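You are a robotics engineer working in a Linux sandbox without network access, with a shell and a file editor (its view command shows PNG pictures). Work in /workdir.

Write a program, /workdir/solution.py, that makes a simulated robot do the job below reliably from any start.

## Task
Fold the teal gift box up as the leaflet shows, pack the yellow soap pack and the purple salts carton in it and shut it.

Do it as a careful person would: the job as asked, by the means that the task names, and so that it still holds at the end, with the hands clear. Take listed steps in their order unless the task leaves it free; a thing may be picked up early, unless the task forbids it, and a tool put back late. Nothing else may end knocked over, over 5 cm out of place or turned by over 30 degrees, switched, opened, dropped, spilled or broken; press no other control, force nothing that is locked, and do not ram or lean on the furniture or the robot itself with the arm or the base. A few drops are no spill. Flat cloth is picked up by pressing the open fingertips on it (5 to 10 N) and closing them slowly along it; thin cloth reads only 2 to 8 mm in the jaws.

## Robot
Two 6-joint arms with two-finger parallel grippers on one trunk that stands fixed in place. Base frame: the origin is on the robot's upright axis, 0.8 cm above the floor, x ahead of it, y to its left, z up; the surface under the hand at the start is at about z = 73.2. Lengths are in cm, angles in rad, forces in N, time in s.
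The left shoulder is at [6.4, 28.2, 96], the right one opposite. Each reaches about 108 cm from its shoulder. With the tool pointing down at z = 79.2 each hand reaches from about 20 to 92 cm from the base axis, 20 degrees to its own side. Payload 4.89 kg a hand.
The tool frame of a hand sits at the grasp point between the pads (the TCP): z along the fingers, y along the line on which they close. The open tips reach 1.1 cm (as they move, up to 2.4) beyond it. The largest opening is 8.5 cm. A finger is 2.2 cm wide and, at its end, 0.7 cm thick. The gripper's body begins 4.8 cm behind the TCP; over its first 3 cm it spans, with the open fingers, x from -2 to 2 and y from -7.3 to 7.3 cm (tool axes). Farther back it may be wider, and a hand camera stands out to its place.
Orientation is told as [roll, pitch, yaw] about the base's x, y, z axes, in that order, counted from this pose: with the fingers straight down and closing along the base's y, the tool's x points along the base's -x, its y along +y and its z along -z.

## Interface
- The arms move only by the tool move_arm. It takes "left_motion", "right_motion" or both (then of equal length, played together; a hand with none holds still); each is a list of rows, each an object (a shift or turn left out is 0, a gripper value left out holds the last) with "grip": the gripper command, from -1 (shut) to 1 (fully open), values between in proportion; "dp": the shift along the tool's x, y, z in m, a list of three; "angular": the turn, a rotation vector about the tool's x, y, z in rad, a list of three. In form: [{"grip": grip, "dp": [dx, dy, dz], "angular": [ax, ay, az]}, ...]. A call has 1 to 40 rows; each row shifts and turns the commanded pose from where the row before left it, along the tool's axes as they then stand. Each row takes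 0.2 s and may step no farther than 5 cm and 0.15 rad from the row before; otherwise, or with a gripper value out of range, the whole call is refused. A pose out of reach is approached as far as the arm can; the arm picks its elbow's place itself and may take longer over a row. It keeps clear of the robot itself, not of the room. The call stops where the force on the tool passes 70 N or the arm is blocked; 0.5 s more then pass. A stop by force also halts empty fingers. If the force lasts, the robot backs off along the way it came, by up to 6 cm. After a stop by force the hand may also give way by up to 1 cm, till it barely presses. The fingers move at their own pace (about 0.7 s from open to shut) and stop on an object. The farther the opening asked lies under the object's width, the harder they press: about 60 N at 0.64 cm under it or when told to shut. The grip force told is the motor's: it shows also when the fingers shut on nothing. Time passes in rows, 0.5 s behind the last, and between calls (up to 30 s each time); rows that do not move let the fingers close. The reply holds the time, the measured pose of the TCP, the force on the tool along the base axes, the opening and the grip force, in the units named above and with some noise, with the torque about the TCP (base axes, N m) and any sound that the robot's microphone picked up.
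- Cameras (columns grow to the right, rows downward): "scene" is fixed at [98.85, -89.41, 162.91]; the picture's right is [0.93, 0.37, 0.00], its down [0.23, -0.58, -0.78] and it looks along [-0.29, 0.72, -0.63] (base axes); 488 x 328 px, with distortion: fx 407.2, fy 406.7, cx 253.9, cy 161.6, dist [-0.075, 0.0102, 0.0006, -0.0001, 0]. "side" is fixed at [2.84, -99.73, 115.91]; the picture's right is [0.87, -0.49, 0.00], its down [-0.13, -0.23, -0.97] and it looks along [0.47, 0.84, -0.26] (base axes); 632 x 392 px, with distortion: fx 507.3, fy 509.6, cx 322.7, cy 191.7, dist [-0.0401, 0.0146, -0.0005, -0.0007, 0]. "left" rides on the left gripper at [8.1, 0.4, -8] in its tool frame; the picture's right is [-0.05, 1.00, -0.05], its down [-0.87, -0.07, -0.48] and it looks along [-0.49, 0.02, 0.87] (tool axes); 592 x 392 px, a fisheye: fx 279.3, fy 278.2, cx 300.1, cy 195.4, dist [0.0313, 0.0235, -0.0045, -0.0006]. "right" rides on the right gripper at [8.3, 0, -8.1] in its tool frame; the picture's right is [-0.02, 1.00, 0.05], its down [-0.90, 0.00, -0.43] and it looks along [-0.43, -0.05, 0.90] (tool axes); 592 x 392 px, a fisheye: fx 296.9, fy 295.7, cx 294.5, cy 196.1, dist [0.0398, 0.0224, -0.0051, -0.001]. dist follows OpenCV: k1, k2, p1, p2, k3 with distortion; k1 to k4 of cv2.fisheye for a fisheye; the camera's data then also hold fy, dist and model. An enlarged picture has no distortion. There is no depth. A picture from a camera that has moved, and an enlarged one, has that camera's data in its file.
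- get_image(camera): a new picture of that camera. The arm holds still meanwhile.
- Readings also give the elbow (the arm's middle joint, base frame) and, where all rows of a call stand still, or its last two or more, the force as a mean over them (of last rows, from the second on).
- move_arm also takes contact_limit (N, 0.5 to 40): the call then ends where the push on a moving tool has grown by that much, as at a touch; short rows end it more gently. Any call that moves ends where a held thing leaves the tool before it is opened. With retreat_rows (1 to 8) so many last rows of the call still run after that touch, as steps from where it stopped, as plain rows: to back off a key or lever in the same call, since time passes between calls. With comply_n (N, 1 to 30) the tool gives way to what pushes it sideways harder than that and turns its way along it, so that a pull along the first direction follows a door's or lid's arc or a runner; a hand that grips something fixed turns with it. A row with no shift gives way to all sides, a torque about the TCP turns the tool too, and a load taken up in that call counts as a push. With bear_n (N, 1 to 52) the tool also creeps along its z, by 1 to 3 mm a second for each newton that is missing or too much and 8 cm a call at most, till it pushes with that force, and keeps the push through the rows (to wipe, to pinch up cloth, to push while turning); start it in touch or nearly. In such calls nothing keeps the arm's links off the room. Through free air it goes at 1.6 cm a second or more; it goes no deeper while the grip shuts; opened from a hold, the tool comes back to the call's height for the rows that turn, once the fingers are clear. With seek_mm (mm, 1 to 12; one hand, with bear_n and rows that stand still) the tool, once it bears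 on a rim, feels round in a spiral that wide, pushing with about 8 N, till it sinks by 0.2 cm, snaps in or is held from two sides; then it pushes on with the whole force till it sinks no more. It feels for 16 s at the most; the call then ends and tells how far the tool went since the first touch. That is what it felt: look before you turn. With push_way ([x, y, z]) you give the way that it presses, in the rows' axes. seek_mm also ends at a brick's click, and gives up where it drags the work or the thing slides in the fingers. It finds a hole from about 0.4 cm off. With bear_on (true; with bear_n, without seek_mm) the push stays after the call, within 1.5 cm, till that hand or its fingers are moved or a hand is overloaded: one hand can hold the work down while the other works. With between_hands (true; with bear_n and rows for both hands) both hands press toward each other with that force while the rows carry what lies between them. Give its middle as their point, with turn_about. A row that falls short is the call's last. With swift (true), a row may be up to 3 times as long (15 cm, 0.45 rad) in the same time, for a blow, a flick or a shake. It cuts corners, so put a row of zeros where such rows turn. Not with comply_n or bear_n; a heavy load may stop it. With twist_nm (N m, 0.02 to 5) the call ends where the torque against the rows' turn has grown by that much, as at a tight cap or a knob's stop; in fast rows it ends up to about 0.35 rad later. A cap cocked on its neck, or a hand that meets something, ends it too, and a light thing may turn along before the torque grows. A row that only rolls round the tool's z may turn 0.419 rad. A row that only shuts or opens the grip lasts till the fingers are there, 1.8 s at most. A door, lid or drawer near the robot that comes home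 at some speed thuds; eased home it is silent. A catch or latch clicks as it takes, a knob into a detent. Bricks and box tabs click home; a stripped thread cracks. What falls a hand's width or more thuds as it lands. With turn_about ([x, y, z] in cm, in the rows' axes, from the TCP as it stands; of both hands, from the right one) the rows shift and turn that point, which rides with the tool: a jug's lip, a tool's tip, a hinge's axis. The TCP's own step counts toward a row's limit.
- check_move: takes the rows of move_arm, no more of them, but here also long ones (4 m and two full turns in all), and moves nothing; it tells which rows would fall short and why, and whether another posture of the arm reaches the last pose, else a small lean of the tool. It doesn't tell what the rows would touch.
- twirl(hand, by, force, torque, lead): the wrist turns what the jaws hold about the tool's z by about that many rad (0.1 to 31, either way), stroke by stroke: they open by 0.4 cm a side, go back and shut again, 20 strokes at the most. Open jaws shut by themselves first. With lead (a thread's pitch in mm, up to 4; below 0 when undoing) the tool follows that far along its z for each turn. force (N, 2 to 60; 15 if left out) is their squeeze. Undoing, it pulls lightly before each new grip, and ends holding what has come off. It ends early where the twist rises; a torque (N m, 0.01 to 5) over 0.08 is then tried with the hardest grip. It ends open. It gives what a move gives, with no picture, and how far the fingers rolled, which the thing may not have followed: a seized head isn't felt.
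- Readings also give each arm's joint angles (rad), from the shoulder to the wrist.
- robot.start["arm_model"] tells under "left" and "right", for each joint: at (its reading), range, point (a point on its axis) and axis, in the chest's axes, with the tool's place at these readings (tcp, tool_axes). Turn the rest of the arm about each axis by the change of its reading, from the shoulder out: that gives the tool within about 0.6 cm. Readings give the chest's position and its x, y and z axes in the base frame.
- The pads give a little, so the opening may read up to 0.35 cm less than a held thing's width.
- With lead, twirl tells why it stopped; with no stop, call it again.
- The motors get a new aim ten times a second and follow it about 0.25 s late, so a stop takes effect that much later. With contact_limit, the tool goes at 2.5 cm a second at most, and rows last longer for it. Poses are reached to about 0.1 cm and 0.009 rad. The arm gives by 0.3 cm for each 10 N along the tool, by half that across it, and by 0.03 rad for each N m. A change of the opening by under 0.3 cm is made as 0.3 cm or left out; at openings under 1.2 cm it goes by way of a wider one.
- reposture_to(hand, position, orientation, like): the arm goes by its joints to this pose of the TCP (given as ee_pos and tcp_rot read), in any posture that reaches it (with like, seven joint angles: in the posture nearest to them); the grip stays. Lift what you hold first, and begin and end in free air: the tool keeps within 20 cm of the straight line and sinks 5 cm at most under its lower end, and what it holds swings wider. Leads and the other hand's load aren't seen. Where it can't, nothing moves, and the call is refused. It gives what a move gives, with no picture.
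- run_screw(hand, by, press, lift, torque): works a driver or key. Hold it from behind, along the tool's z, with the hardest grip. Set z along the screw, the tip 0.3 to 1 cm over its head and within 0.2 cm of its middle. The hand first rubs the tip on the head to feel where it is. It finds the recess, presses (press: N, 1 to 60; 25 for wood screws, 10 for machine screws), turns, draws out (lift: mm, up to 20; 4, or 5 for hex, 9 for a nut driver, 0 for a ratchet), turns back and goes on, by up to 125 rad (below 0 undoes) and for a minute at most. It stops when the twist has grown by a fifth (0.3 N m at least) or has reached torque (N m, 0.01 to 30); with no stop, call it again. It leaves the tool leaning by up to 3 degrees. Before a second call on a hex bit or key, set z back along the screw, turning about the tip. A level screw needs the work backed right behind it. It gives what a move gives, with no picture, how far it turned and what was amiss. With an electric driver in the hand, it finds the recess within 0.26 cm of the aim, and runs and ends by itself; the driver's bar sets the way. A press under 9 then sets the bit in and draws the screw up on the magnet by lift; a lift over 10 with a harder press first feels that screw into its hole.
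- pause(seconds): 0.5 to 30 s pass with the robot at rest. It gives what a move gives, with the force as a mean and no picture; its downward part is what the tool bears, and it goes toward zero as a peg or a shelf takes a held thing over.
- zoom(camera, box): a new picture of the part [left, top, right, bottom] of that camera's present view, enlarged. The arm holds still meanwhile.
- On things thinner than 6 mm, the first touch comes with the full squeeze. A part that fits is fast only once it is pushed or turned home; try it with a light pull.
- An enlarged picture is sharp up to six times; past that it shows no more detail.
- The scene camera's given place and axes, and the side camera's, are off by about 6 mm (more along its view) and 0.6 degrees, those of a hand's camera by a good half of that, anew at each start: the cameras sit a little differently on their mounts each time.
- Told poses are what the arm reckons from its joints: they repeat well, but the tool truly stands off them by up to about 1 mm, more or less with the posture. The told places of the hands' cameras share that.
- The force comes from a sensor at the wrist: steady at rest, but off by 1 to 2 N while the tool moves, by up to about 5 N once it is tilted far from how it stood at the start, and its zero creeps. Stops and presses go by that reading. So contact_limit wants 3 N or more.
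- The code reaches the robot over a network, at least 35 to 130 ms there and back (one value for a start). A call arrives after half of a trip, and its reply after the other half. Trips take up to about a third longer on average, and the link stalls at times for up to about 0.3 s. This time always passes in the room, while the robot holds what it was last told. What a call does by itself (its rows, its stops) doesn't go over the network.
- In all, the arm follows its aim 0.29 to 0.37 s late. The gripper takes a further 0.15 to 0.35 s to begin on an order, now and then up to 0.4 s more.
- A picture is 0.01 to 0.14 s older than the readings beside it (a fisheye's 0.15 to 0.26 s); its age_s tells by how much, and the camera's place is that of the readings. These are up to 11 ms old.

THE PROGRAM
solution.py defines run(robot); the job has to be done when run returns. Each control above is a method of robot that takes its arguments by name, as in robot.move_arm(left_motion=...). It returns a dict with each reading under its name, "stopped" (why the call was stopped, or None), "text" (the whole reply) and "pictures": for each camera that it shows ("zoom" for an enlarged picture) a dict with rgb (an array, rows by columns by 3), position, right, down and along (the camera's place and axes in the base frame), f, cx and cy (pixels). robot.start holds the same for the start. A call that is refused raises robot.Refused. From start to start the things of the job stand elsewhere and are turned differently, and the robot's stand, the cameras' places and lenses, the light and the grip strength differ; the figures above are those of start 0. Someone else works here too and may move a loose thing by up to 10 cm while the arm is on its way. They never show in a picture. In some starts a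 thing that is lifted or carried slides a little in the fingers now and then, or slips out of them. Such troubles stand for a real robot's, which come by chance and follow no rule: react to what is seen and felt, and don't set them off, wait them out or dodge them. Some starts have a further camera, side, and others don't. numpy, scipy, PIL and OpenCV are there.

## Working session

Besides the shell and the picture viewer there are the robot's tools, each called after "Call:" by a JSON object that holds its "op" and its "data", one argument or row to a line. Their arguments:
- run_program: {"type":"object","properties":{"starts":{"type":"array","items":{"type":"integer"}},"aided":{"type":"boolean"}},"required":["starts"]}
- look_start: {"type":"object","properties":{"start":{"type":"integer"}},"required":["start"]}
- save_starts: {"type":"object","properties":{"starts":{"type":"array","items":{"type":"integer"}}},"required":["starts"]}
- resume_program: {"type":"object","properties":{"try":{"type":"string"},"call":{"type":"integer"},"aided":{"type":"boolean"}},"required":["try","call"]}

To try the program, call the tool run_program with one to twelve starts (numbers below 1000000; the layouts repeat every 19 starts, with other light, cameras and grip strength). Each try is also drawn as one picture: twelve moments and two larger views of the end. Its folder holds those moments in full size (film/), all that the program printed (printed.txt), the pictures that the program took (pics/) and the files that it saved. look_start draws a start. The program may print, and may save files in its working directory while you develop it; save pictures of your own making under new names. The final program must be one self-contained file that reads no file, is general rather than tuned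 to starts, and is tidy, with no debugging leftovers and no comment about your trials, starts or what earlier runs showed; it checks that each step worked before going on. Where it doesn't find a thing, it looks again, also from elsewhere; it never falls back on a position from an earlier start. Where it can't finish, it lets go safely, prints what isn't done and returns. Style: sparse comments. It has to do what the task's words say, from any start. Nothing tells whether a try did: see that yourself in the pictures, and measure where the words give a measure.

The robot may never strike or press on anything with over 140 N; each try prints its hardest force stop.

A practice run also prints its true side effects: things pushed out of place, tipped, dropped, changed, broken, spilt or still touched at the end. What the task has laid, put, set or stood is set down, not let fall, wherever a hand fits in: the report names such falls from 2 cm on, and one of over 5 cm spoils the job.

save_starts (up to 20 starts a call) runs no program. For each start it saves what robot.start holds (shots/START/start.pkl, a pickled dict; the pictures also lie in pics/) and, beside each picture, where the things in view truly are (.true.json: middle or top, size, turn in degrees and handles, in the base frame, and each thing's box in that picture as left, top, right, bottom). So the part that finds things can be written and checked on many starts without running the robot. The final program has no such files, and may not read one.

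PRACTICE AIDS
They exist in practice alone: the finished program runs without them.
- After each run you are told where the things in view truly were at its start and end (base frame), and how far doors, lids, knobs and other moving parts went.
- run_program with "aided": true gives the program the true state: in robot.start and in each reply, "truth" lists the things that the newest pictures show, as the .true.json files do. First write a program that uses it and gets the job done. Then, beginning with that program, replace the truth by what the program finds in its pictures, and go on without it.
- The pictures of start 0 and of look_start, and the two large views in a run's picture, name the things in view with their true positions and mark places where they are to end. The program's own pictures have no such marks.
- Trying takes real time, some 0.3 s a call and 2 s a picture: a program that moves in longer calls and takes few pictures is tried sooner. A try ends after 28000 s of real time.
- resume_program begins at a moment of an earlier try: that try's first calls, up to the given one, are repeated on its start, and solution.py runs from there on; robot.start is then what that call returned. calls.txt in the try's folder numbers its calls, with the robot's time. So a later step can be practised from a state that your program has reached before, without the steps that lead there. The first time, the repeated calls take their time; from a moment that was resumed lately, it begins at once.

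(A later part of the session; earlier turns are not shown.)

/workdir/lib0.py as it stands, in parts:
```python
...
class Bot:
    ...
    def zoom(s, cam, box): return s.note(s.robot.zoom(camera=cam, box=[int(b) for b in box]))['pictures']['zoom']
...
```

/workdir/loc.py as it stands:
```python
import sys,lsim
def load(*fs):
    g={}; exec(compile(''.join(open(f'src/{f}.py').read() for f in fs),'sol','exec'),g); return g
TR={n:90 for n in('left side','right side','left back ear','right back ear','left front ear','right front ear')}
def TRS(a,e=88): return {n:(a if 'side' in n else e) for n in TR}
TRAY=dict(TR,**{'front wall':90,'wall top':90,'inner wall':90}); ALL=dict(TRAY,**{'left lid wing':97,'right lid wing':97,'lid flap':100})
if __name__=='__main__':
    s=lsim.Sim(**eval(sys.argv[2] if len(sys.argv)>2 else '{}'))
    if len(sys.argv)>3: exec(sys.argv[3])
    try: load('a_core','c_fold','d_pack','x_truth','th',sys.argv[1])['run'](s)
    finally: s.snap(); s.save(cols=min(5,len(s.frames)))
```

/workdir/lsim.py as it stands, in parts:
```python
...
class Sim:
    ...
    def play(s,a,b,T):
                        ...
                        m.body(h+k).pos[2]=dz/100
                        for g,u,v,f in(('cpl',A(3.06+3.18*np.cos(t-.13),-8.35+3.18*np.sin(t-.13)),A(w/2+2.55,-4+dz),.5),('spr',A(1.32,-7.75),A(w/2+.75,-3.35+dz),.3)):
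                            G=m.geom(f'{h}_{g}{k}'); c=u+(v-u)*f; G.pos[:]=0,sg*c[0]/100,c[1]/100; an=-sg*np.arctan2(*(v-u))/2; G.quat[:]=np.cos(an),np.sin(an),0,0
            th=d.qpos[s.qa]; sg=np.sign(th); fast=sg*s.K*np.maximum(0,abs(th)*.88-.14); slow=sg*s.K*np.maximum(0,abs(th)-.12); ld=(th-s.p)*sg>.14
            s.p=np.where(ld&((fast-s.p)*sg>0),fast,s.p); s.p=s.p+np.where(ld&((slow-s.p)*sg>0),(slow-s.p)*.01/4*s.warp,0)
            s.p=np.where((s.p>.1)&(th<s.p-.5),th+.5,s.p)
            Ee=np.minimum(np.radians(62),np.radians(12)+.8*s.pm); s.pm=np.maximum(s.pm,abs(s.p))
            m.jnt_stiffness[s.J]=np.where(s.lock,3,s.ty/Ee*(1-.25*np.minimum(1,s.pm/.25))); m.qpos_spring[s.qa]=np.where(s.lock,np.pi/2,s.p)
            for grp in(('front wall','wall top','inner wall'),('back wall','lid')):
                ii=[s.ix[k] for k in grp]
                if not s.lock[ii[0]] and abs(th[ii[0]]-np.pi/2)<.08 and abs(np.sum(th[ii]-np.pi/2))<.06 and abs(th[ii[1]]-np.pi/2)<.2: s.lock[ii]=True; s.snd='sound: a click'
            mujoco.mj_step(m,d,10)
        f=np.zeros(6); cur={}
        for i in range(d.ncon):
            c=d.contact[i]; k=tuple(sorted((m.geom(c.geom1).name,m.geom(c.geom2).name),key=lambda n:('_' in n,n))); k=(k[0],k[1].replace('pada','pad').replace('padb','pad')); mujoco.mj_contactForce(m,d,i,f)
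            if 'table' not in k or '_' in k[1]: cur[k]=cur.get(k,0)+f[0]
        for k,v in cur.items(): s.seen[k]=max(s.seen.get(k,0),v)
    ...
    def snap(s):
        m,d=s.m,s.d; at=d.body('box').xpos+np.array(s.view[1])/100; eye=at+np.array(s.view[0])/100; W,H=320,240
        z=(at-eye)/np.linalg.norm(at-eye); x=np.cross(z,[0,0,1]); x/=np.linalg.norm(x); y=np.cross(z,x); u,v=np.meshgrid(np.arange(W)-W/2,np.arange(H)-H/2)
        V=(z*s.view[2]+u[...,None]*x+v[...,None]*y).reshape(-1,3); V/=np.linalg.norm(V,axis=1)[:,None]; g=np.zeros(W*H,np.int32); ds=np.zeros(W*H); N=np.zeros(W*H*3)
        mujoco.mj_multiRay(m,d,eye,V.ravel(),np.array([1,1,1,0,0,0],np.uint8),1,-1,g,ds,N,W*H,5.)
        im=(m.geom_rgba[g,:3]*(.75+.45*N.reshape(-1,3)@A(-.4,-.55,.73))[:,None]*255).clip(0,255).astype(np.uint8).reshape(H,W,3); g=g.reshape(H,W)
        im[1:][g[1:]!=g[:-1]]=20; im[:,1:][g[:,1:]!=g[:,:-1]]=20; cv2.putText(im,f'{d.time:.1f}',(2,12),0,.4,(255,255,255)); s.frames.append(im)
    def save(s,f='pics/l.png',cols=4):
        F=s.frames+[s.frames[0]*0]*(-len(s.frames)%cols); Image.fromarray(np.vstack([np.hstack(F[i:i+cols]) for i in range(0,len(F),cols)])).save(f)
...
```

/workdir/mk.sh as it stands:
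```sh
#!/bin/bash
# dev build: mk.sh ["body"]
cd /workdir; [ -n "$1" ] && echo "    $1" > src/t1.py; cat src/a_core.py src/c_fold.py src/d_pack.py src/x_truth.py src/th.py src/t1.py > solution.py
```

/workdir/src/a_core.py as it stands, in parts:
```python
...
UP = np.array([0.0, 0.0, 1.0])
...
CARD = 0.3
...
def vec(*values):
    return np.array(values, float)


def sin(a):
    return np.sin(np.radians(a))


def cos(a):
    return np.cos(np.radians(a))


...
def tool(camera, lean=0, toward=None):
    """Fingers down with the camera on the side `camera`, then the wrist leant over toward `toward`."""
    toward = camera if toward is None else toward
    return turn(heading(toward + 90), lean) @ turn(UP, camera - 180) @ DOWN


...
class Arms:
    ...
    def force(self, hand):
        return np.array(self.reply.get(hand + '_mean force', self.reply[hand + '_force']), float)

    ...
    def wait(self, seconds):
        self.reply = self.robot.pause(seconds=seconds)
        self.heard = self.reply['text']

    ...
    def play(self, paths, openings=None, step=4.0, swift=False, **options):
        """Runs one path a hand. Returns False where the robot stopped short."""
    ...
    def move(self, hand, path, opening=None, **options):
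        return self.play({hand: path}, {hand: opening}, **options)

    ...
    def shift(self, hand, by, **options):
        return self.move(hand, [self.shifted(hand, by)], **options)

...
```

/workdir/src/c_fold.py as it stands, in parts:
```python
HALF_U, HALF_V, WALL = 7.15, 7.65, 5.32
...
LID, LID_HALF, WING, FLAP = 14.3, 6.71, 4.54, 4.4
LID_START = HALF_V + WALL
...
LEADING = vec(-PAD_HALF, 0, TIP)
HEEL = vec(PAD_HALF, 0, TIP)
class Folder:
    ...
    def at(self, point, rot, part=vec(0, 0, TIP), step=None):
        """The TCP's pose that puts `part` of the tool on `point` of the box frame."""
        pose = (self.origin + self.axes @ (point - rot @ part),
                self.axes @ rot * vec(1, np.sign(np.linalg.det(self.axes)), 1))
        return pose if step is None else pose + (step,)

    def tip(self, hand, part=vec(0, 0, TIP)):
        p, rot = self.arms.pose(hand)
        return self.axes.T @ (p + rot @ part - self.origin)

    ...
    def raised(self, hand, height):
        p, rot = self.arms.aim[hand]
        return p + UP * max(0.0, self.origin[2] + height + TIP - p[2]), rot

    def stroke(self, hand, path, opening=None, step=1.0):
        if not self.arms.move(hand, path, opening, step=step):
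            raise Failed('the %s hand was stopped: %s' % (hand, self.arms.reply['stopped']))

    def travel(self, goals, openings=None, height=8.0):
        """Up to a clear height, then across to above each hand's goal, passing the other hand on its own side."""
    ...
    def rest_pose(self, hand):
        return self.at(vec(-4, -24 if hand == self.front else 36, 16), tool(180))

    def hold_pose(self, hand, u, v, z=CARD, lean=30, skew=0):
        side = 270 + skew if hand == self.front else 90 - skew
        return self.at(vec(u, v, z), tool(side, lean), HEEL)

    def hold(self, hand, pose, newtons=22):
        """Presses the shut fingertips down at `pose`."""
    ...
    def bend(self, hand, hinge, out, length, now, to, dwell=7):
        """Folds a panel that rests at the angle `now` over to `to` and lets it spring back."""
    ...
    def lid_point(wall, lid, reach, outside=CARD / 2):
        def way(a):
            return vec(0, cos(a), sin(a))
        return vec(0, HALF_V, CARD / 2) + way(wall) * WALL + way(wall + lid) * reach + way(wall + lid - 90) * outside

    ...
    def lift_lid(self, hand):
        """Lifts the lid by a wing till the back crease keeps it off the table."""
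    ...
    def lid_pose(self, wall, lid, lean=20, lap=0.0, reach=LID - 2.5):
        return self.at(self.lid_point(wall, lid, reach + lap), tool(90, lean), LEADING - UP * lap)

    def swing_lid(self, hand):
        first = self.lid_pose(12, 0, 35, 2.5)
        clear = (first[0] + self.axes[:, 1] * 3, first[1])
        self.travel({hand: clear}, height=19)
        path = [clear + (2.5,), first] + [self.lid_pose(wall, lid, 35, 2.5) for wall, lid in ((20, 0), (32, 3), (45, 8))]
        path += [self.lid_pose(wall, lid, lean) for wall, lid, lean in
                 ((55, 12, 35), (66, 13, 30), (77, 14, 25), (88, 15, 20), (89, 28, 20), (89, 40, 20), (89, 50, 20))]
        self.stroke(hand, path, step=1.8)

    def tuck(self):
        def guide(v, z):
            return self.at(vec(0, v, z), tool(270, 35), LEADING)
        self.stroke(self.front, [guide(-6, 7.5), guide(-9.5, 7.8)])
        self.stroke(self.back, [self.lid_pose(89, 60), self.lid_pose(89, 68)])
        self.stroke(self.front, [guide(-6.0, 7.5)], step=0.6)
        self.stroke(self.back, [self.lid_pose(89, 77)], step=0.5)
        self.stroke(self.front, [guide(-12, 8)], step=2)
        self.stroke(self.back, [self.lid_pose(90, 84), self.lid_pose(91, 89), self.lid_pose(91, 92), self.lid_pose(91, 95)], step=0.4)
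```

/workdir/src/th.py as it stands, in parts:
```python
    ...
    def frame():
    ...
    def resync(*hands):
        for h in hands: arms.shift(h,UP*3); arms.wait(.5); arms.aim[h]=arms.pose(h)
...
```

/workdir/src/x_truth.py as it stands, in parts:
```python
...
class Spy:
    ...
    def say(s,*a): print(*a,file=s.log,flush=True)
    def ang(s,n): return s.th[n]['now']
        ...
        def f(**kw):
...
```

Call:
{"op": "resume_program", "data": {
  "try": "021_start17",
  "call": 170,
  "aided": true
}}

```text
start 17: the program ran to its end; ended at 491 s after 39 calls; force stops 0; side effects: none; picture: runs/022_start17/film.png
truly, at the start (base frame, cm): teal gift box middle [65.7, 1.5, 74.5], turned 0.0 degrees; yellow soap pack middle [55.1, 37.6, 75.3], turned -71.0 degrees; teal gift box inside top [65.7, 1.7, 74.7], turned 0.0 degrees; purple salts carton middle [57.9, -28.4, 75.3], turned -80.0 degrees; teal gift box left lid wing middle [56.9, 21.9, 74.5], turned to 0.0 degrees (shut 90.0, open 0.0); teal gift box lid middle [65.6, 21.6, 74.5], turned to 0.0 degrees (shut 90.0, open 0.0); teal gift box lid flap middle [65.6, 30.9, 74.5], turned to 0.0 degrees (shut 90.0, open 0.0); teal gift box left back ear middle [55.9, 11.7, 74.5], turned to 0.0 degrees (shut 90.0, open 0.0); teal gift box back wall middle [65.7, 11.8, 74.5], turned to -0.0 degrees (shut 90.0, open 0.0); teal gift box left front ear middle [56.0, -8.8, 74.5], turned to -0.0 degrees (shut 90.0, open 0.0); teal gift box right lid wing middle [74.3, 22.0, 74.5], turned to 0.0 degrees (shut 90.0, open 0.0); teal gift box inner wall middle [65.8, -14.8, 74.5], turned to 0.0 degrees (shut 90.0, open 0.0); teal gift box wall top middle [65.8, -11.8, 74.5],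 turned to -0.0 degrees (shut 90.0, open 0.0); teal gift box front wall middle [65.8, -8.8, 74.5], turned to -0.0 degrees (shut 90.0, open 0.0); teal gift box right back ear middle [75.5, 11.8, 74.5], turned to 0.0 degrees (shut 90.0, open 0.0); teal gift box left side middle [55.9, 1.4, 74.5], turned to -0.0 degrees (shut 90.0, open 0.0)
truly, at the end (base frame, cm): teal gift box middle [59.6, -0.5, 74.5], turned 1.0 degrees; yellow soap pack middle [59.6, -3.1, 75.6], turned 1.0 degrees; teal gift box inside top [59.6, -0.3, 74.7], turned 1.0 degrees; purple salts carton middle [59.7, 2.4, 75.6], turned 1.0 degrees; teal gift box wall top middle [59.8, -7.8, 79.8], turned to 91.1 degrees (shut 90.0, open 0.0); teal gift box lid flap middle [59.4, 5.5, 91.6], turned to 102.0 degrees (shut 90.0, open 0.0); teal gift box front wall middle [59.8, -8.2, 77.2], turned to 89.5 degrees (shut 90.0, open 0.0); teal gift box inner wall middle [59.7, -7.4, 77.2], turned to 88.1 degrees (shut 90.0, open 0.0); teal gift box right lid wing middle [65.8, 7.2, 85.5], turned to 98.5 degrees (shut 90.0, open 0.0); teal gift box left lid wing middle [52.9, 6.9, 85.5], turned to 96.5 degrees (shut 90.0, open 0.0); teal gift box lid middle [59.4, 9.0, 85.6], turned to 52.9 degrees (shut 90.0, open 0.0); teal gift box left side middle [52.4, -0.6, 77.2], turned to 89.6 degrees (shut 90.0, open 0.0); teal gift box right side middle [66.8, -0.3, 77.2], turned to 89.6 degrees (shut 90.0, open 0.0); teal gift box right back ear middle [63.6, 7.0, 77.2], turned to 88.6 degrees (shut 90.0, open 0.0); teal gift box left back ear middle [55.2, 6.9, 77.2], turned to 86.8 degrees (shut 90.0, open 0.0); teal gift box back wall middle [59.4, 8.9, 76.6], turned to 49.7 degrees (shut 90.0, open 0.0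)
truly, parts that move: teal gift box left lid wing turns from 90 (shut) to 0 (open) degrees: 0 at the start, 0 to 98 on the way, 96.5 at the end; teal gift box lid turns from 90 (shut) to 0 (open) degrees: 0 at the start, -0.4 to 92.7 on the way, 52.9 at the end; teal gift box lid flap turns from 90 (shut) to 0 (open) degrees: 0 at the start, 0 to 113.9 on the way, 102 at the end; teal gift box left back ear turns from 90 (shut) to 0 (open) degrees: 0 at the start, 0 to 90.1 on the way, 86.8 at the end; teal gift box back wall turns from 90 (shut) to 0 (open) degrees: -0 at the start, -0 to 90.5 on the way, 49.7 at the end; teal gift box left front ear turns from 90 (shut) to 0 (open) degrees: -0 at the start, -0 to 89.6 on the way, 89.6 at the end; teal gift box right lid wing turns from 90 (shut) to 0 (open) degrees: 0 at the start, 0 to 98.6 on the way, 98.5 at the end; teal gift box inner wall turns from 90 (shut) to 0 (open) degrees: 0 at the start, 0 to 88.1 on the way, 88.1 at the end
```

```bash
cd /workdir; cut -c1-200 runs/022_start17/log.txt; cat > zm.py <<'E'
import sys,glob
from PIL import Image
fs=sorted(glob.glob(sys.argv[1])); W=int(sys.argv[2]) if len(sys.argv)>2 else 300; C=1200//W
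ims=[Image.open(f).convert('RGB') for f in fs]; H=W*ims[0].height//ims[0].width
M=Image.new('RGB',(W*min(C,len(ims)),H*((len(ims)+C-1)//C)))
for i,a in enumerate(ims): M.paste(a.resize((W,H),Image.LANCZOS),(i%C*W,i//C*H))
M.save('pics/m.png'); print(len(fs))
E
python3 zm.py 'runs/022_start17/pics/*zoom*.png'
```

```text
1 resync t=439 Ls=90 Rs=90 Lfe=90 Lbe=86 Rbe=88 F=90 T=91 I=88 Lw=96 Rw=98 fl=103 box=59.6,-0.5,1 soap=59.6,-3.1,75.6,1 salts=59.7,2.4,75.6,1
2 resync t=440
3 hold t=441 rF=-3,-0,10
5 travel t=444 B=21
6 sw t=447
7 sw t=448
8 sw t=450
9 sw t=451 lid=2
10 sw t=452 B=47 lid=5
11 sw t=454 B=58 lid=8
12 sw t=455 Lbe=88 B=69 lid=9
13 sw t=457 Lbe=89 B=81
14 sw t=458 Rbe=90 B=90 lid=12
15 sw t=459 Lbe=90 lid=26
16 sw t=460 lid=38
17 sw t=462 lid=48
19 sw t=463
20 sw t=464
22 sw t=466 lid=58
23 sw t=467 lid=66
25 sw t=469 fl=106
27 sw t=471 lid=76 fl=114 lF=0,3,2
29 sw t=472 fl=103
31 sw t=474 lid=86 fl=102
32 sw t=476 lid=93
33 sw t=477 lF=-4,1,15
34 sw t=478 lF=-6,2,26
36 run t=480 Lbe=87 Rbe=89 lid=53
38 run t=490
11
```

View /workdir/pics/m.png

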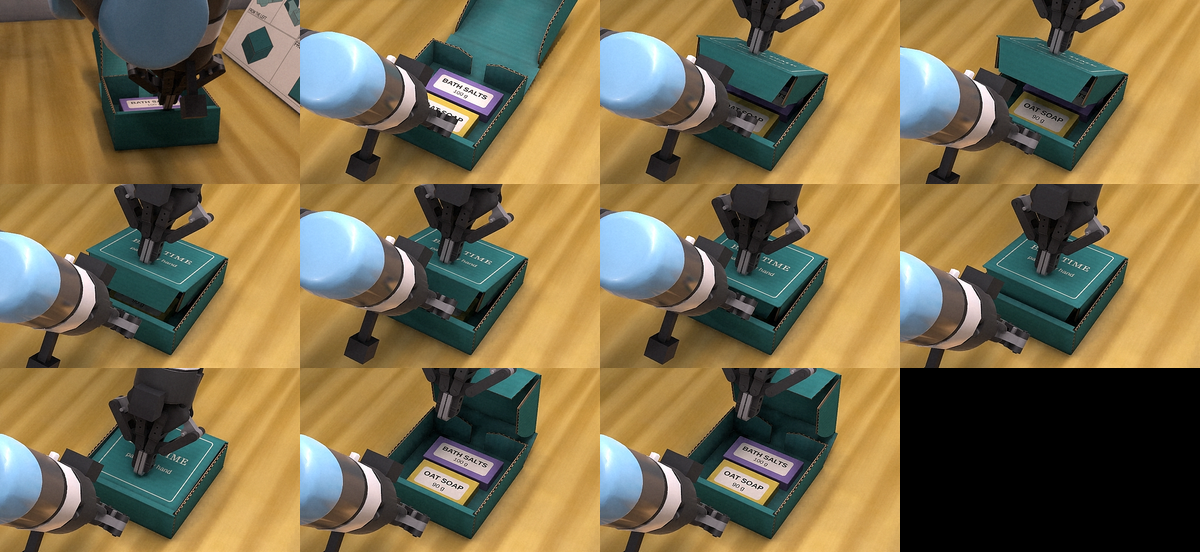

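```bash
cd /workdir && grep -E " (33[0-9])\." runs/020_start17/calls.txt; python3 - <<'E'
s=open('src/c_fold.py').read()
a=s.index('    def tuck')
s=s[:a]+'''    def tuck(self):
        def guide(v, z):
            return self.at(vec(0, v, z), tool(270, 35), LEADING)
        self.stroke(self.front, [guide(-6, 7.5), guide(-11, 8.6)])
        self.stroke(self.back, [self.lid_pose(89, 60), self.lid_pose(89, 68)])
        self.stroke(self.front, [guide(-5.9, 8.6), guide(-6.05, 7.5)], step=0.6)
        self.arms.play({self.back: [self.lid_pose(89, lid) for lid in np.linspace(68, 78, 6)],
                        self.front: [guide(v, 7.5) for v in np.linspace(-6.05, -6.25, 6)]})
        self.stroke(self.front, [guide(-12, 8)], step=2)
        self.stroke(self.back, [self.lid_pose(90, 82), self.lid_pose(90, 85), self.lid_pose(91, 87), self.lid_pose(91, 89), self.lid_pose(91, 92), self.lid_pose(91, 95)], step=0.4)


'''
open('src/c_fold.py','w').write(s)
E
cat > src/t1.py <<'E'
    frame(); Z=lambda:spy.zoom(camera='scene',box=[205,140,335,227])
    arms.shift('left',vec(0,1,1)); resync('left','right'); f.hold(f.front,f.hold_pose(f.front,0,LID_START+3))
    f.bend(f.back,vec(0,LID_START+LID,0),90,FLAP,16,140)
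    frame(); hp=f.hold_pose(f.front,0,-HALF_V+0.15,z=WALL+CARD,lean=35)
    f.travel({f.front:hp,f.back:f.rest_pose(f.back)}); f.hold(f.front,hp,10)
    f.lift_lid(f.back); f.swing_lid(f.back)
    def sw(hand,path,opening=None,step=1.0):
        for p in path: arms.move(hand,[p],opening,step=step)
        Z()
    Z(); f.stroke=sw; f.tuck(); arms.move(f.back,[f.raised(f.back,16)]); Z(); arms.wait(10); Z()
E
./mk.sh
```

```text
113 331.2 s move_arm
114 335.0 s move_arm
```

Call:
{"op": "resume_program", "data": {
  "try": "020_start17",
  "call": 114,
  "aided": true
}}

```text
start 17: the program ran to its end; ended at 417 s after 43 calls; force stops 0; side effects: none; picture: runs/023_start17/film.png
truly, at the start (base frame, cm): teal gift box middle [65.7, 1.5, 74.5], turned 0.0 degrees; yellow soap pack middle [55.1, 37.6, 75.3], turned -71.0 degrees; teal gift box inside top [65.7, 1.7, 74.7], turned 0.0 degrees; purple salts carton middle [57.9, -28.4, 75.3], turned -80.0 degrees; teal gift box left lid wing middle [56.9, 21.9, 74.5], turned to 0.0 degrees (shut 90.0, open 0.0); teal gift box lid middle [65.6, 21.6, 74.5], turned to 0.0 degrees (shut 90.0, open 0.0); teal gift box lid flap middle [65.6, 30.9, 74.5], turned to 0.0 degrees (shut 90.0, open 0.0); teal gift box left back ear middle [55.9, 11.7, 74.5], turned to 0.0 degrees (shut 90.0, open 0.0); teal gift box back wall middle [65.7, 11.8, 74.5], turned to -0.0 degrees (shut 90.0, open 0.0); teal gift box left front ear middle [56.0, -8.8, 74.5], turned to -0.0 degrees (shut 90.0, open 0.0); teal gift box right lid wing middle [74.3, 22.0, 74.5], turned to 0.0 degrees (shut 90.0, open 0.0); teal gift box inner wall middle [65.8, -14.8, 74.5], turned to 0.0 degrees (shut 90.0, open 0.0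); teal gift box wall top middle [65.8, -11.8, 74.5], turned to -0.0 degrees (shut 90.0, open 0.0); teal gift box front wall middle [65.8, -8.8, 74.5], turned to -0.0 degrees (shut 90.0, open 0.0); teal gift box right back ear middle [75.5, 11.8, 74.5], turned to 0.0 degrees (shut 90.0, open 0.0); teal gift box left side middle [55.9, 1.4, 74.5], turned to -0.0 degrees (shut 90.0, open 0.0)
truly, at the end (base frame, cm): teal gift box middle [59.6, -0.5, 74.6], turned 1.0 degrees; yellow soap pack middle [41.9, 19.9, 75.3], turned -1.0 degrees; teal gift box inside top [59.6, -0.3, 74.7], turned 1.0 degrees; purple salts carton middle [57.9, -28.4, 75.3], turned -80.0 degrees; teal gift box wall top middle [59.7, -7.9, 79.8], turned to 91.2 degrees (shut 90.0, open 0.0); teal gift box lid flap middle [59.5, 5.1, 92.3], turned to 81.7 degrees (shut 90.0, open 0.0); teal gift box front wall middle [59.7, -8.2, 77.2], turned to 89.5 degrees (shut 90.0, open 0.0); teal gift box inner wall middle [59.7, -7.5, 77.2], turned to 88.0 degrees (shut 90.0, open 0.0); teal gift box lid middle [59.4, 8.9, 85.6], turned to 53.6 degrees (shut 90.0, open 0.0); teal gift box left lid wing middle [53.0, 6.7, 85.4], turned to 96.5 degrees (shut 90.0, open 0.0); teal gift box right lid wing middle [65.8, 7.0, 85.4], turned to 98.4 degrees (shut 90.0, open 0.0); teal gift box left side middle [52.4, -0.6, 77.2], turned to 89.5 degrees (shut 90.0, open 0.0); teal gift box right side middle [66.8, -0.4, 77.2], turned to 89.5 degrees (shut 90.0, open 0.0); teal gift box right back ear middle [63.7, 7.0, 77.2], turned to 88.5 degrees (shut 90.0, open 0.0); teal gift box left back ear middle [55.2, 6.9, 77.2], turned to 86.8 degrees (shut 90.0, open 0.0); teal gift box back wall middle [59.4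, 8.9, 76.6], turned to 49.8 degrees (shut 90.0, open 0.0)
truly, parts that move: teal gift box left lid wing turns from 90 (shut) to 0 (open) degrees: 0 at the start, 0 to 98.1 on the way, 96.5 at the end; teal gift box lid turns from 90 (shut) to 0 (open) degrees: 0 at the start, -0.8 to 92.2 on the way, 53.6 at the end; teal gift box lid flap turns from 90 (shut) to 0 (open) degrees: 0 at the start, 0 to 137.8 on the way, 81.7 at the end; teal gift box left back ear turns from 90 (shut) to 0 (open) degrees: 0 at the start, 0 to 90 on the way, 86.8 at the end; teal gift box back wall turns from 90 (shut) to 0 (open) degrees: -0 at the start, -0 to 90.5 on the way, 49.8 at the end; teal gift box left front ear turns from 90 (shut) to 0 (open) degrees: -0 at the start, -0 to -0 on the way, -0 at the end; teal gift box right lid wing turns from 90 (shut) to 0 (open) degrees: 0 at the start, 0 to 98.6 on the way, 98.4 at the end; teal gift box inner wall turns from 90 (shut) to 0 (open) degrees: 0 at the start, 0 to 88 on the way, 88 at the end
```

```bash
cd /workdir; cut -c1-200 runs/023_start17/log.txt; python3 zm.py 'runs/023_start17/pics/*zoom*.png'
```

```text
1 run t=336 Ls=90 Rs=90 Lbe=86 Rbe=88 F=90 T=91 I=88 Lw=98 Rw=99 fl=19 box=59.5,-0.3,1 soap=41.9,19.9,75.3,-1 salts=57.9,-28.4,75.3,-80
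2 resync t=337
3 resync t=338 rF=-4,-5,22
4 resync t=339
5 resync t=340
6 hold t=342 rF=-5,-3,20
7 bend t=347 fl=138 lF=1,2,3
8 bend t=355 lF=1,1,3 rF=-4,-3,20
9 bend t=357 fl=81
10 travel t=360
11 hold t=362 rF=-3,-0,12
12 travel t=365 w=3.48
13 lift_lid t=366 w=3.48
14 lift_lid t=368 Lw=97 w=0.27
15 lift_lid t=371 B=29 lid=1 Rw=98 box=59.6,-0.4,1 w=0.27
16 lift_lid t=373 B=16 lid=-1 Lw=96 w=3.0
17 lift_lid t=374 w=3.0
18 travel t=376
19 swing_lid t=384 Lbe=90 Rbe=90 B=90 lid=47
21 sw t=385 box=59.6,-0.5,1
22 sw t=387 lid=46 box=59.6,-0.6,1
24 sw t=389 lid=56 box=59.6,-0.8,1
25 sw t=390 lid=64 box=59.6,-0.9,1
27 sw t=393 fl=117
28 sw t=394 lid=66 fl=105 box=59.6,-0.2,1
30 tuck t=396 lid=76 fl=104
31 sw t=397 lid=78 fl=97
33 sw t=399 lid=83 fl=95 box=59.6,-0.3,1
34 sw t=400 lid=87 fl=93 box=59.6,-0.4,1
35 sw t=401 lid=90 fl=90 box=59.6,-0.5,1
36 sw t=402 lid=92 fl=88
37 sw t=403 lF=-4,1,16
38 sw t=404 lF=-7,2,29
40 run t=406 Lbe=87 Rbe=88 B=50 lid=54 fl=82
42 run t=417
8
```

View /workdir/pics/m.png

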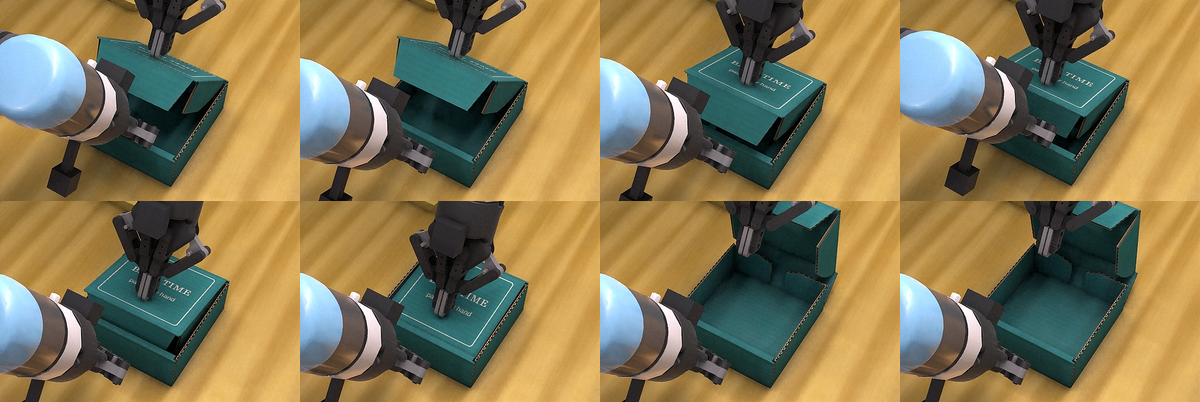

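```bash
cd /workdir && grep -E " (40[0-9])\." runs/023_start17/calls.txt; 
cat > src/t1.py <<'E'
    frame(); Z=lambda:spy.zoom(camera='scene',box=[225,160,315,220]); h=f.back
    def F(): arms.wait(1); spy.say('   tip',f.tip(h,LEADING),'F',arms.force(h),[round(spy.ang(n),1) for n in('back wall','lid','lid flap') if n in spy.th])
    F(); Z()
    g=f.front; hp=f.hold_pose(g,0,-6.3,z=WALL+CARD,lean=30); f.travel({g:hp},height=8); f.hold(g,hp,20)
    for i in range(4): arms.shift(g,-UP*.5,step=.3)
    arms.wait(3); Z()
    arms.shift(g,UP*5,step=.5); arms.shift(g,vec(0,-10,0))
    for i in range(8): arms.shift(h,UP*.25,step=.1); F()
    arms.shift(h,vec(0,3,14),step=1); F()
E
./mk.sh
```

```text
149 401.1 s move_arm
150 402.2 s move_arm
151 403.4 s move_arm
152 404.5 s move_arm
153 404.6 s zoom
154 406.2 s move_arm
155 406.3 s zoom
```

```bash
cd /workdir && sed -i 's/^    F(); Z()$/    F(); arms.shift(h,vec(0,3,0),step=.5); F(); Z()/' src/t1.py && ./mk.sh
```

```text
(no output)
```

Call:
{"op": "resume_program", "data": {
  "try": "023_start17",
  "call": 150,
  "aided": true
}}

```text
start 17: the program ran to its end; ended at 454 s after 33 calls; force stops 0; side effects: none; picture: runs/024_start17/film.png
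truly, at the start (base frame, cm): teal gift box middle [65.7, 1.5, 74.5], turned 0.0 degrees; yellow soap pack middle [55.1, 37.6, 75.3], turned -71.0 degrees; teal gift box inside top [65.7, 1.7, 74.7], turned 0.0 degrees; purple salts carton middle [57.9, -28.4, 75.3], turned -80.0 degrees; teal gift box left lid wing middle [56.9, 21.9, 74.5], turned to 0.0 degrees (shut 90.0, open 0.0); teal gift box lid middle [65.6, 21.6, 74.5], turned to 0.0 degrees (shut 90.0, open 0.0); teal gift box lid flap middle [65.6, 30.9, 74.5], turned to 0.0 degrees (shut 90.0, open 0.0); teal gift box left back ear middle [55.9, 11.7, 74.5], turned to 0.0 degrees (shut 90.0, open 0.0); teal gift box back wall middle [65.7, 11.8, 74.5], turned to -0.0 degrees (shut 90.0, open 0.0); teal gift box left front ear middle [56.0, -8.8, 74.5], turned to -0.0 degrees (shut 90.0, open 0.0); teal gift box right lid wing middle [74.3, 22.0, 74.5], turned to 0.0 degrees (shut 90.0, open 0.0); teal gift box inner wall middle [65.8, -14.8, 74.5], turned to 0.0 degrees (shut 90.0, open 0.0); teal gift box wall top middle [65.8, -11.8, 74.5], turned to -0.0 degrees (shut 90.0, open 0.0); teal gift box front wall middle [65.8, -8.8, 74.5], turned to -0.0 degrees (shut 90.0, open 0.0); teal gift box right back ear middle [75.5, 11.8, 74.5], turned to 0.0 degrees (shut 90.0, open 0.0); teal gift box left side middle [55.9, 1.4, 74.5], turned to -0.0 degrees (shut 90.0, open 0.0)
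truly, at the end (base frame, cm): teal gift box middle [59.7, 2.5, 74.6], turned 1.0 degrees; yellow soap pack middle [41.9, 19.9, 75.3], turned -1.0 degrees; purple salts carton middle [57.9, -28.4, 75.3], turned -80.0 degrees; teal gift box wall top middle [59.9, -4.9, 79.8], turned to 91.2 degrees (shut 90.0, open 0.0); teal gift box front wall middle [59.9, -5.2, 77.2], turned to 89.5 degrees (shut 90.0, open 0.0); teal gift box inner wall middle [59.9, -4.5, 77.2], turned to 88.1 degrees (shut 90.0, open 0.0); teal gift box lid flap middle [59.8, -4.0, 77.5], turned to 87.0 degrees (shut 90.0, open 0.0); teal gift box lid middle [59.7, 3.2, 79.8], turned to 92.8 degrees (shut 90.0, open 0.0); teal gift box left lid wing middle [53.2, 2.8, 77.8], turned to 96.5 degrees (shut 90.0, open 0.0); teal gift box right lid wing middle [66.1, 3.0, 77.8], turned to 98.4 degrees (shut 90.0, open 0.0); teal gift box left side middle [52.5, 2.3, 77.2], turned to 89.6 degrees (shut 90.0, open 0.0); teal gift box back wall middle [59.6, 10.3, 77.2], turned to 87.7 degrees (shut 90.0, open 0.0); teal gift box right side middle [66.9, 2.6, 77.2], turned to 89.6 degrees (shut 90.0, open 0.0); teal gift box left back ear middle [55.3, 9.7, 77.2], turned to 89.5 degrees (shut 90.0, open 0.0); teal gift box right back ear middle [63.8, 9.9, 77.2], turned to 89.5 degrees (shut 90.0, open 0.0); yellow t-shirt middle [83.9, -39.3, 78.2], its own corners (two of the hem, then the upper outer ends) [[92.0, -37.8, 74.9], [85.0, -39.5, 74.9], [78.7, -29.4, 74.9], [90.3, -46.2, 74.9]], the middle of its top edge [75.3, -37.5, 75.1], 20% lying open
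truly, parts that move: teal gift box left lid wing turns from 90 (shut) to 0 (open) degrees: 0 at the start, 0 to 98 on the way, 96.5 at the end; teal gift box lid turns from 90 (shut) to 0 (open) degrees: 0 at the start, -0.8 to 92.8 on the way, 92.8 at the end; teal gift box lid flap turns from 90 (shut) to 0 (open) degrees: 0 at the start, 0 to 137.8 on the way, 87 at the end; teal gift box left back ear turns from 90 (shut) to 0 (open) degrees: 0 at the start, 0 to 90 on the way, 89.5 at the end; teal gift box back wall turns from 90 (shut) to 0 (open) degrees: -0 at the start, -0 to 90.5 on the way, 87.7 at the end; teal gift box left front ear turns from 90 (shut) to 0 (open) degrees: -0 at the start, -0 to -0 on the way, -0 at the end; teal gift box right lid wing turns from 90 (shut) to 0 (open) degrees: 0 at the start, 0 to 98.6 on the way, 98.4 at the end; teal gift box inner wall turns from 90 (shut) to 0 (open) degrees: 0 at the start, 0 to 88.1 on the way, 88.1 at the end
```

```bash
cd /workdir; cut -c1-200 runs/024_start17/log.txt; python3 zm.py 'runs/024_start17/pics/*zoom*.png' 400
```

```text
1 F t=404 Ls=90 Rs=90 Lbe=90 Rbe=90 F=90 T=91 B=90 lid=92 Lw=96 Rw=98 fl=88 box=59.6,-0.5,1 soap=41.9,19.9,75.3,-1 salts=57.9,-28.4,75.3,-80 lF=-1,0,3
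   tip [-0.02 -4.08  5.87] F [-0.69  0.11  3.16] [90.4, 92.3, 88.0]
2 run t=406 lid=93 fl=87 box=59.6,2.5,1 lF=-2,-0,3
3 F t=407 lF=-2,-0,3
   tip [ 0.05 -1.05  5.86] F [-1.6  -0.16  2.88] [89.9, 92.7, 87.4]
5 travel t=409 Rfe=90 I=88
6 hold t=411
7 hold t=412 rF=-4,-1,15
8 run t=413 rF=-7,-2,28
9 run t=414 rF=-10,-1,40
10 run t=416 rF=-12,-2,49
11 run t=417 rF=-16,-4,60
12 run t=420 rF=-15,-3,60
14 run t=423 box=59.7,2.5,1
15 run t=424
16 run t=426 B=89
17 F t=427
   tip [ 0.07 -1.07  5.98] F [-0.36  0.08 -0.01] [89.2, 92.8, 87.2]
18 run t=429 B=88
19 F t=430
   tip [ 0.05 -1.07  6.18] F [-0.4   0.1   0.55] [87.9, 92.8, 87.0]
20 run t=432
21 F t=433
   tip [ 0.05 -1.07  6.5 ] F [-0.78 -0.09 -0.15] [87.7, 92.8, 87.0]
22 run t=435
23 F t=436
   tip [ 0.05 -1.09  6.71] F [-0.87 -0.34 -0.06] [87.7, 92.8, 87.0]
24 run t=438
25 F t=439
   tip [ 0.05 -1.08  7.01] F [-1.26 -0.18 -0.31] [87.7, 92.8, 87.0]
26 run t=441
27 F t=442
   tip [ 0.04 -1.07  7.21] F [-0.78 -0.06 -0.28] [87.7, 92.8, 87.0]
28 run t=444
29 F t=445
   tip [ 0.07 -1.09  7.47] F [-0.65 -0.11  0.33] [87.7, 92.8, 87.0]
30 run t=446
31 F t=448
   tip [ 0.07 -1.08  7.76] F [-1.18  0.57  0.04] [87.7, 92.8, 87.0]
32 run t=452
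33 F t=454
   tip [ 0.03  1.75 21.69] F [-0.83  0.28  0.02] [87.7, 92.8, 87.0]
2
```

```bash
cd /workdir
python3 - <<'E'
s=open('src/c_fold.py').read()
a=s.index('    def tuck')
s=s[:a]+'''    def guide_pose(self, lid, flap, reach=3.2):
        a = 89 + lid + flap
        point = self.lid_point(89, lid, LID, 0) + vec(0, cos(a), sin(a)) * reach + vec(0, sin(a), -cos(a)) * CARD / 2
        return self.at(point, tool(270, 35), LEADING)

    def tuck(self):
        def aside(v, z):
            return self.at(vec(0, v, z), tool(270, 35), LEADING)
        self.stroke(self.front, [aside(-6, 7.5), aside(-12, 9), aside(-12, 11.5)], step=2)
        self.stroke(self.back, [self.lid_pose(89, 60), self.lid_pose(89, 68)])
        self.stroke(self.front, [self.guide_pose(66, flap) for flap in np.linspace(30, 106, 9)])
        self.arms.play({self.back: [self.lid_pose(89, lid + 2) for lid in np.linspace(66, 76, 6)],
                        self.front: [self.guide_pose(lid, 106, reach) for lid, reach in np.linspace((66, 3.2), (76, 1.6), 6)]})
        self.stroke(self.front, [aside(-12, 8)], step=2)


'''
open('src/c_fold.py','w').write(s)
E
cat > src/t1.py <<'E'
    frame(); Z=lambda:spy.zoom(camera='scene',box=[215,150,325,223]) if not spy.local else robot.snap(); h=f.back
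    def F(): arms.wait(2); spy.say('   tip',f.tip(h,LEADING),'F',arms.force(h),[round(spy.ang(n),1) for n in('back wall','lid','lid flap') if n in spy.th])
    if not spy.local:
        arms.shift('left',vec(0,1,1)); resync('left','right'); f.hold(f.front,f.hold_pose(f.front,0,LID_START+3))
        f.bend(f.back,vec(0,LID_START+LID,0),90,FLAP,16,97,.5)
    frame(); hp=f.hold_pose(f.front,0,-HALF_V+0.15,z=WALL+CARD,lean=35)
    f.travel({f.front:hp,f.back:f.rest_pose(f.back)}); f.hold(f.front,hp,10)
    f.lift_lid(f.back); f.swing_lid(f.back); F()
    def sw(hand,path,opening=None,step=1.0):
        arms.move(hand,path,opening,step=step); Z()
    f.stroke=sw; f.tuck(); F()
    for l in (81,84,87,89): arms.move(h,[f.lid_pose(90,l)],step=.3); F()
    arms.move(h,[f.lid_pose(91,91)],step=.3); F()
    arms.move(f.back,[f.raised(f.back,16)]); Z(); F(); arms.wait(30); F(); arms.wait(30); F()
E
./mk.sh; python3 loc.py t1 "dict(angles=dict(ALL,**{'lid flap':48}))" | sed -e 's/[LR] front ear\/wall top [0-9]*,* *//g' | cut -c1-170 | sed -n '9,$p'
```

```text
9 travel t=16  ~ wall top/R_pad 10
10 swing_lid t=24 B=90 lid=48  ~ wall top/R_pad 10, lid flap/L_folb 1, lid/L_pad 1, back wall/L back ear 1, back wall/R back ear 1
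11 F t=26 rF=0,-0,10  ~ wall top/R_pad 10, lid/L_pad 1
   tip [-0.   -1.04 13.35] F [-0.1  0.7  0.5] [90.2, 48.0, 48.2]
12 sw t=28 box=58.0,-6.1,-0  ~ lid/L_pad 1
13 sw t=29 lid=66 box=58.0,-6.2,-0  ~ lid/L_pad 1
14 sw t=32 lid=72 fl=57 box=58.0,-3.8,-0  ~ lid/L_pad 1, lid flap/R_pad 1 GAP(3.3, 'L_pada', 'R_pada')
15 tuck t=34 lid=80 fl=48 box=58.0,-3.9,-0  ~ lid flap/R_pad 1, lid/L_pad 1, back wall/L back ear 1, back wall/R back ear 1 GAP(2.6, 'L_pada', 'R_pada')
16 sw t=35  ~ lid/L_pad 1
17 F t=37  ~ lid/L_pad 1
   tip [-0.   -3.71  8.31] F [-0.1  0.2  0.8] [90.2, 80.1, 48.2]
18 run t=38 lid=84 box=58.0,-4.0,-0  ~ lid/L_pad 1
19 F t=40  ~ lid/L_pad 1
   tip [-0.   -3.97  7.5 ] F [-0.1  0.2  0.8] [90.2, 84.1, 48.2]
20 run t=41 lid=86 fl=34 lF=-0,1,5  ~ back wall/L back ear 1, back wall/R back ear 1, lid flap/wall top 3
21 F t=43 fl=33 lF=-0,1,5  ~ back wall/L back ear 1, back wall/R back ear 1, lid flap/wall top 3, lid/L_pad 5
   tip [-0.   -4.03  7.08] F [-0.1  1.1  4.6] [90.2, 86.2, 33.5]
22 run t=44 F=89 T=89 B=89 lid=89 fl=7 box=58.0,-4.1,-0 lF=-0,2,9 !! sound: a click  ~ lid flap/wall top 7, inner wall/L front ear 1, inner wall/R front ear 1
23 F t=46 T=90 fl=6 lF=-0,2,8  ~ inner wall/L front ear 1, inner wall/R front ear 1, lid flap/wall top 7
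   tip [-0.   -4.07  6.66] F [-0.1  1.7  8.4] [89.4, 89.1, 6.5]
24 run t=47 fl=1 lF=-0,2,15  ~ inner wall/L front ear 1, inner wall/R front ear 1, lid flap/wall top 13
25 F t=49 B=90 lF=-0,2,15  ~ lid flap/wall top 10
   tip [-0.   -4.09  6.57] F [-0.1  1.5 14.9] [89.5, 89.4, 1.0]
26 run t=50 T=91 B=89 lid=91 fl=-47 lF=-0,4,21  ~ inner wall/L front ear 3, inner wall/R front ear 3, lid flap/wall top 17, inner wall/lid flap 9
27 F t=52 lid=92 fl=-49 lF=-0,4,20  ~ lid flap/wall top 3, inner wall/lid flap 11
   tip [ 0.   -4.1   6.19] F [-0.1  3.7 20. ] [89.2, 91.5, -49.3]
28 run t=53 T=90 B=90 lid=90 fl=-23  ~ 
29 F t=55  ~ 
   tip [-0.   -4.24 16.52] F [-0. -0.  0.] [89.7, 89.8, -23.1]
30 run t=85  ~ 
31 F t=87  ~ 
   tip [-0.   -4.24 16.52] F [-0. -0.  0.] [89.7, 89.8, -23.1]
32 run t=117  ~ 
33 F t=119  ~ 
   tip [-0.   -4.24 16.52] F [-0. -0.  0.] [89.7, 89.8, -23.1]
```

```bash
cd /workdir && sed -i "s/for grp in(('front wall','wall top','inner wall'),('back wall','lid')):/for grp in(('front wall','wall top','inner wall'),):/; s/cone=\"elliptic\" impratio=\"10\"/cone=\"elliptic\" impratio=\"10\" noslip_iterations=\"2\"/" lsim.py && python3 - <<'E'
s=open('src/c_fold.py').read()
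a=s.index('    def guide_pose')
s=s[:a]+'''    def guide_pose(self, lid, flap, lean=0, reach=2.0):
        a = 90 + lid + flap
        point = self.lid_point(90, lid, LID, 0) + vec(0, cos(a), sin(a)) * reach + vec(0, sin(a), -cos(a)) * CARD / 2
        return self.at(point, tool(270, lean), LEADING)

    def tuck(self):
        """The front finger takes the lid over by its flap and tucks that in, while the other backs the back wall."""
        def front(v, z, lean):
            return self.at(vec(0, v, z), tool(270, lean), LEADING)

        def back(v, z, lean):
            return self.at(vec(0, v, z), tool(90, lean), LEADING)
        self.stroke(self.front, [front(-6, 7.5, 35), front(-11, 10, 30), front(-10, 17, 12), front(-5.2, 17, 0)], step=2.5)
        self.stroke(self.front, [self.guide_pose(lid, flap) for lid, flap in ((48, 48), (53, 53), (58, 55))])
        self.stroke(self.back, [back(3, 14, 30), back(10.5, 9, 15), back(10.5, 4.4, 10)], step=2.5)
        self.stroke(self.back, [back(HALF_V + CARD / 2, 4.4, 10)], step=0.6)
        self.stroke(self.front, [self.guide_pose(*at) for at in np.linspace((58, 55, 0), (64, 108, 8), 8)], step=0.5)
        self.stroke(self.front, [self.guide_pose(*at) for at in ((68, 108, 10), (72, 107, 12), (75, 105, 12), (78, 97, 10))], step=0.5)
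        self.stroke(self.front, [front(-8, 6.8, 8), front(-8, 11.5, 0), front(-3.2, 11.5, 0)], step=1.5)
        self.stroke(self.front, [self.at(self.lid_point(90, lid, LID - 1), tool(270), HEEL) for lid in (74, 78, 82, 86, 90, 94)], step=0.4)


'''
s=s.replace("((55, 12, 35), (66, 13, 30), (77, 14, 25), (88, 15, 20), (89, 28, 20), (89, 40, 20), (89, 50, 20))","((55, 12, 35), (66, 13, 35), (77, 14, 35), (88, 15, 35), (89, 28, 35), (89, 40, 35), (89, 50, 35))")
open('src/c_fold.py','w').write(s)
E
cat > src/t1.py <<'E'
    frame(); Z=lambda:spy.zoom(camera='scene',box=[215,140,335,220]) if not spy.local else robot.snap(); h=f.front
    def F(): arms.wait(2); spy.say('   tip',f.tip(h,LEADING),'F',arms.force(h),[round(spy.ang(n),1) for n in('back wall','lid','lid flap') if n in spy.th])
    if not spy.local:
        arms.shift('left',vec(0,1,1)); resync('left','right'); f.hold(f.front,f.hold_pose(f.front,0,LID_START+3))
        f.bend(f.back,vec(0,LID_START+LID,0),90,FLAP,16,97,.5)
    frame(); hp=f.hold_pose(f.front,0,-HALF_V+0.15,z=WALL+CARD,lean=35)
    f.travel({f.front:hp,f.back:f.rest_pose(f.back)}); f.hold(f.front,hp,10)
    f.lift_lid(f.back); f.swing_lid(f.back); F()
    def sw(hand,path,opening=None,step=1.0):
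        arms.move(hand,path,opening,step=step); Z()
    f.stroke=sw; f.tuck(); F()
    arms.shift(f.back,f.axes[:,1]*5); arms.move(h,[f.raised(h,16)]); Z(); F(); arms.wait(30); F()
E
./mk.sh; python3 loc.py t1 "dict(angles=dict(ALL,**{'lid flap':48}),muf=.7,muc=.7)" "s.view=((-45,0,12),(0,0,9),380)" | sed -e 's/[LR] front ear\/wall top [0-9]*,* *//g' | cut -c1-200 | sed -n '9,$p'
```

```text
9 travel t=16  ~ wall top/R_pad 10
10 swing_lid t=23 B=90 lid=48  ~ wall top/R_pad 11, lid flap/L_fola 1, lid/L_pad 1, lid/L_fola 1, back wall/L back ear 1, back wall/R back ear 1
11 F t=25 rF=0,-0,10  ~ wall top/R_pad 10, lid/L_pad 1
   tip [ 0.   -5.71  6.85] F [ 0.  -0.4 10.5] [90.2, 48.0, 48.2]
12 sw t=28 box=58.0,-6.1,0  ~ lid/L_pad 1 GAP(3.6, 'L_blk', 'R_blk')
13 sw t=30 lid=58 fl=56  ~ lid/L_pad 1, lid flap/R_pad 1 GAP(2.3, 'L_blk', 'R_blk')
14 sw t=32 fl=54  ~ lid flap/R_pad 1
15 sw t=33 B=89 lid=59  ~ lid flap/R_pad 1
16 sw t=35 B=86 lid=69 Rw=98 fl=94 box=58.0,-6.2,0 rF=-0,-5,2  ~ lid flap/R_pad 6, back wall/L_pad 5, L back ear/L lid wing 1, R back ear/R lid wing 1
17 sw t=38 B=87 lid=76 Rw=97 fl=92 box=58.0,-6.1,-0 rF=-0,-3,4  ~ L back ear/L lid wing 1, R back ear/R lid wing 1, back wall/L_pad 5, lid flap/R_pad 8, inner wall/lid flap 5, lid flap/wall top 1
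18 sw t=40 Rw=98 box=58.0,-6.2,-0  ~ L back ear/L lid wing 1, R back ear/R lid wing 1, front wall/R front ear 1, lid flap/wall top 2
19 sw t=45 F=89 T=92 I=89 Lw=96 Rw=101 fl=91 box=57.9,-6.3,-0 rF=-1,14,96  ~ L back ear/L lid wing 8, front wall/L front ear 1, R back ear/R lid wing 10, front wall/R front ear 4, lid flap/wall top 19
20 F t=47 Rw=103 rF=-1,14,96  ~ L back ear/L lid wing 7, inner wall/L front ear 2, R back ear/R lid wing 9, front wall/R front ear 3, inner wall/R front ear 2, lid flap/wall top 18, inner wall/lid fla
   tip [-0.03 -3.    9.45] F [-0.8 13.7 95.8] [86.6, 76.4, 90.9]
21 run t=48 Lw=99 Rw=102  ~ L back ear/L lid wing 7, front wall/L front ear 1, inner wall/L front ear 2, R back ear/R lid wing 9, front wall/R front ear 4, inner wall/R front ear 2, lid flap/wall top 
22 run t=49 T=89 I=90 Lw=97 Rw=97 fl=92 box=58.0,-6.3,-0  ~ L back ear/L lid wing 1, inner wall/L front ear 5, R back ear/R lid wing 1, inner wall/R front ear 5, lid flap/wall top 2
23 F t=51  ~ L back ear/L lid wing 1, R back ear/R lid wing 1, lid flap/wall top 2
   tip [-0.   -3.43 16.  ] F [-0.  0.  0.] [86.7, 75.8, 91.5]
24 run t=81  ~ L back ear/L lid wing 1, R back ear/R lid wing 1, lid flap/wall top 2
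25 F t=83  ~ L back ear/L lid wing 1, R back ear/R lid wing 1, lid flap/wall top 2
   tip [-0.   -3.43 16.  ] F [-0.  0.  0.] [86.7, 75.8, 91.5]
```

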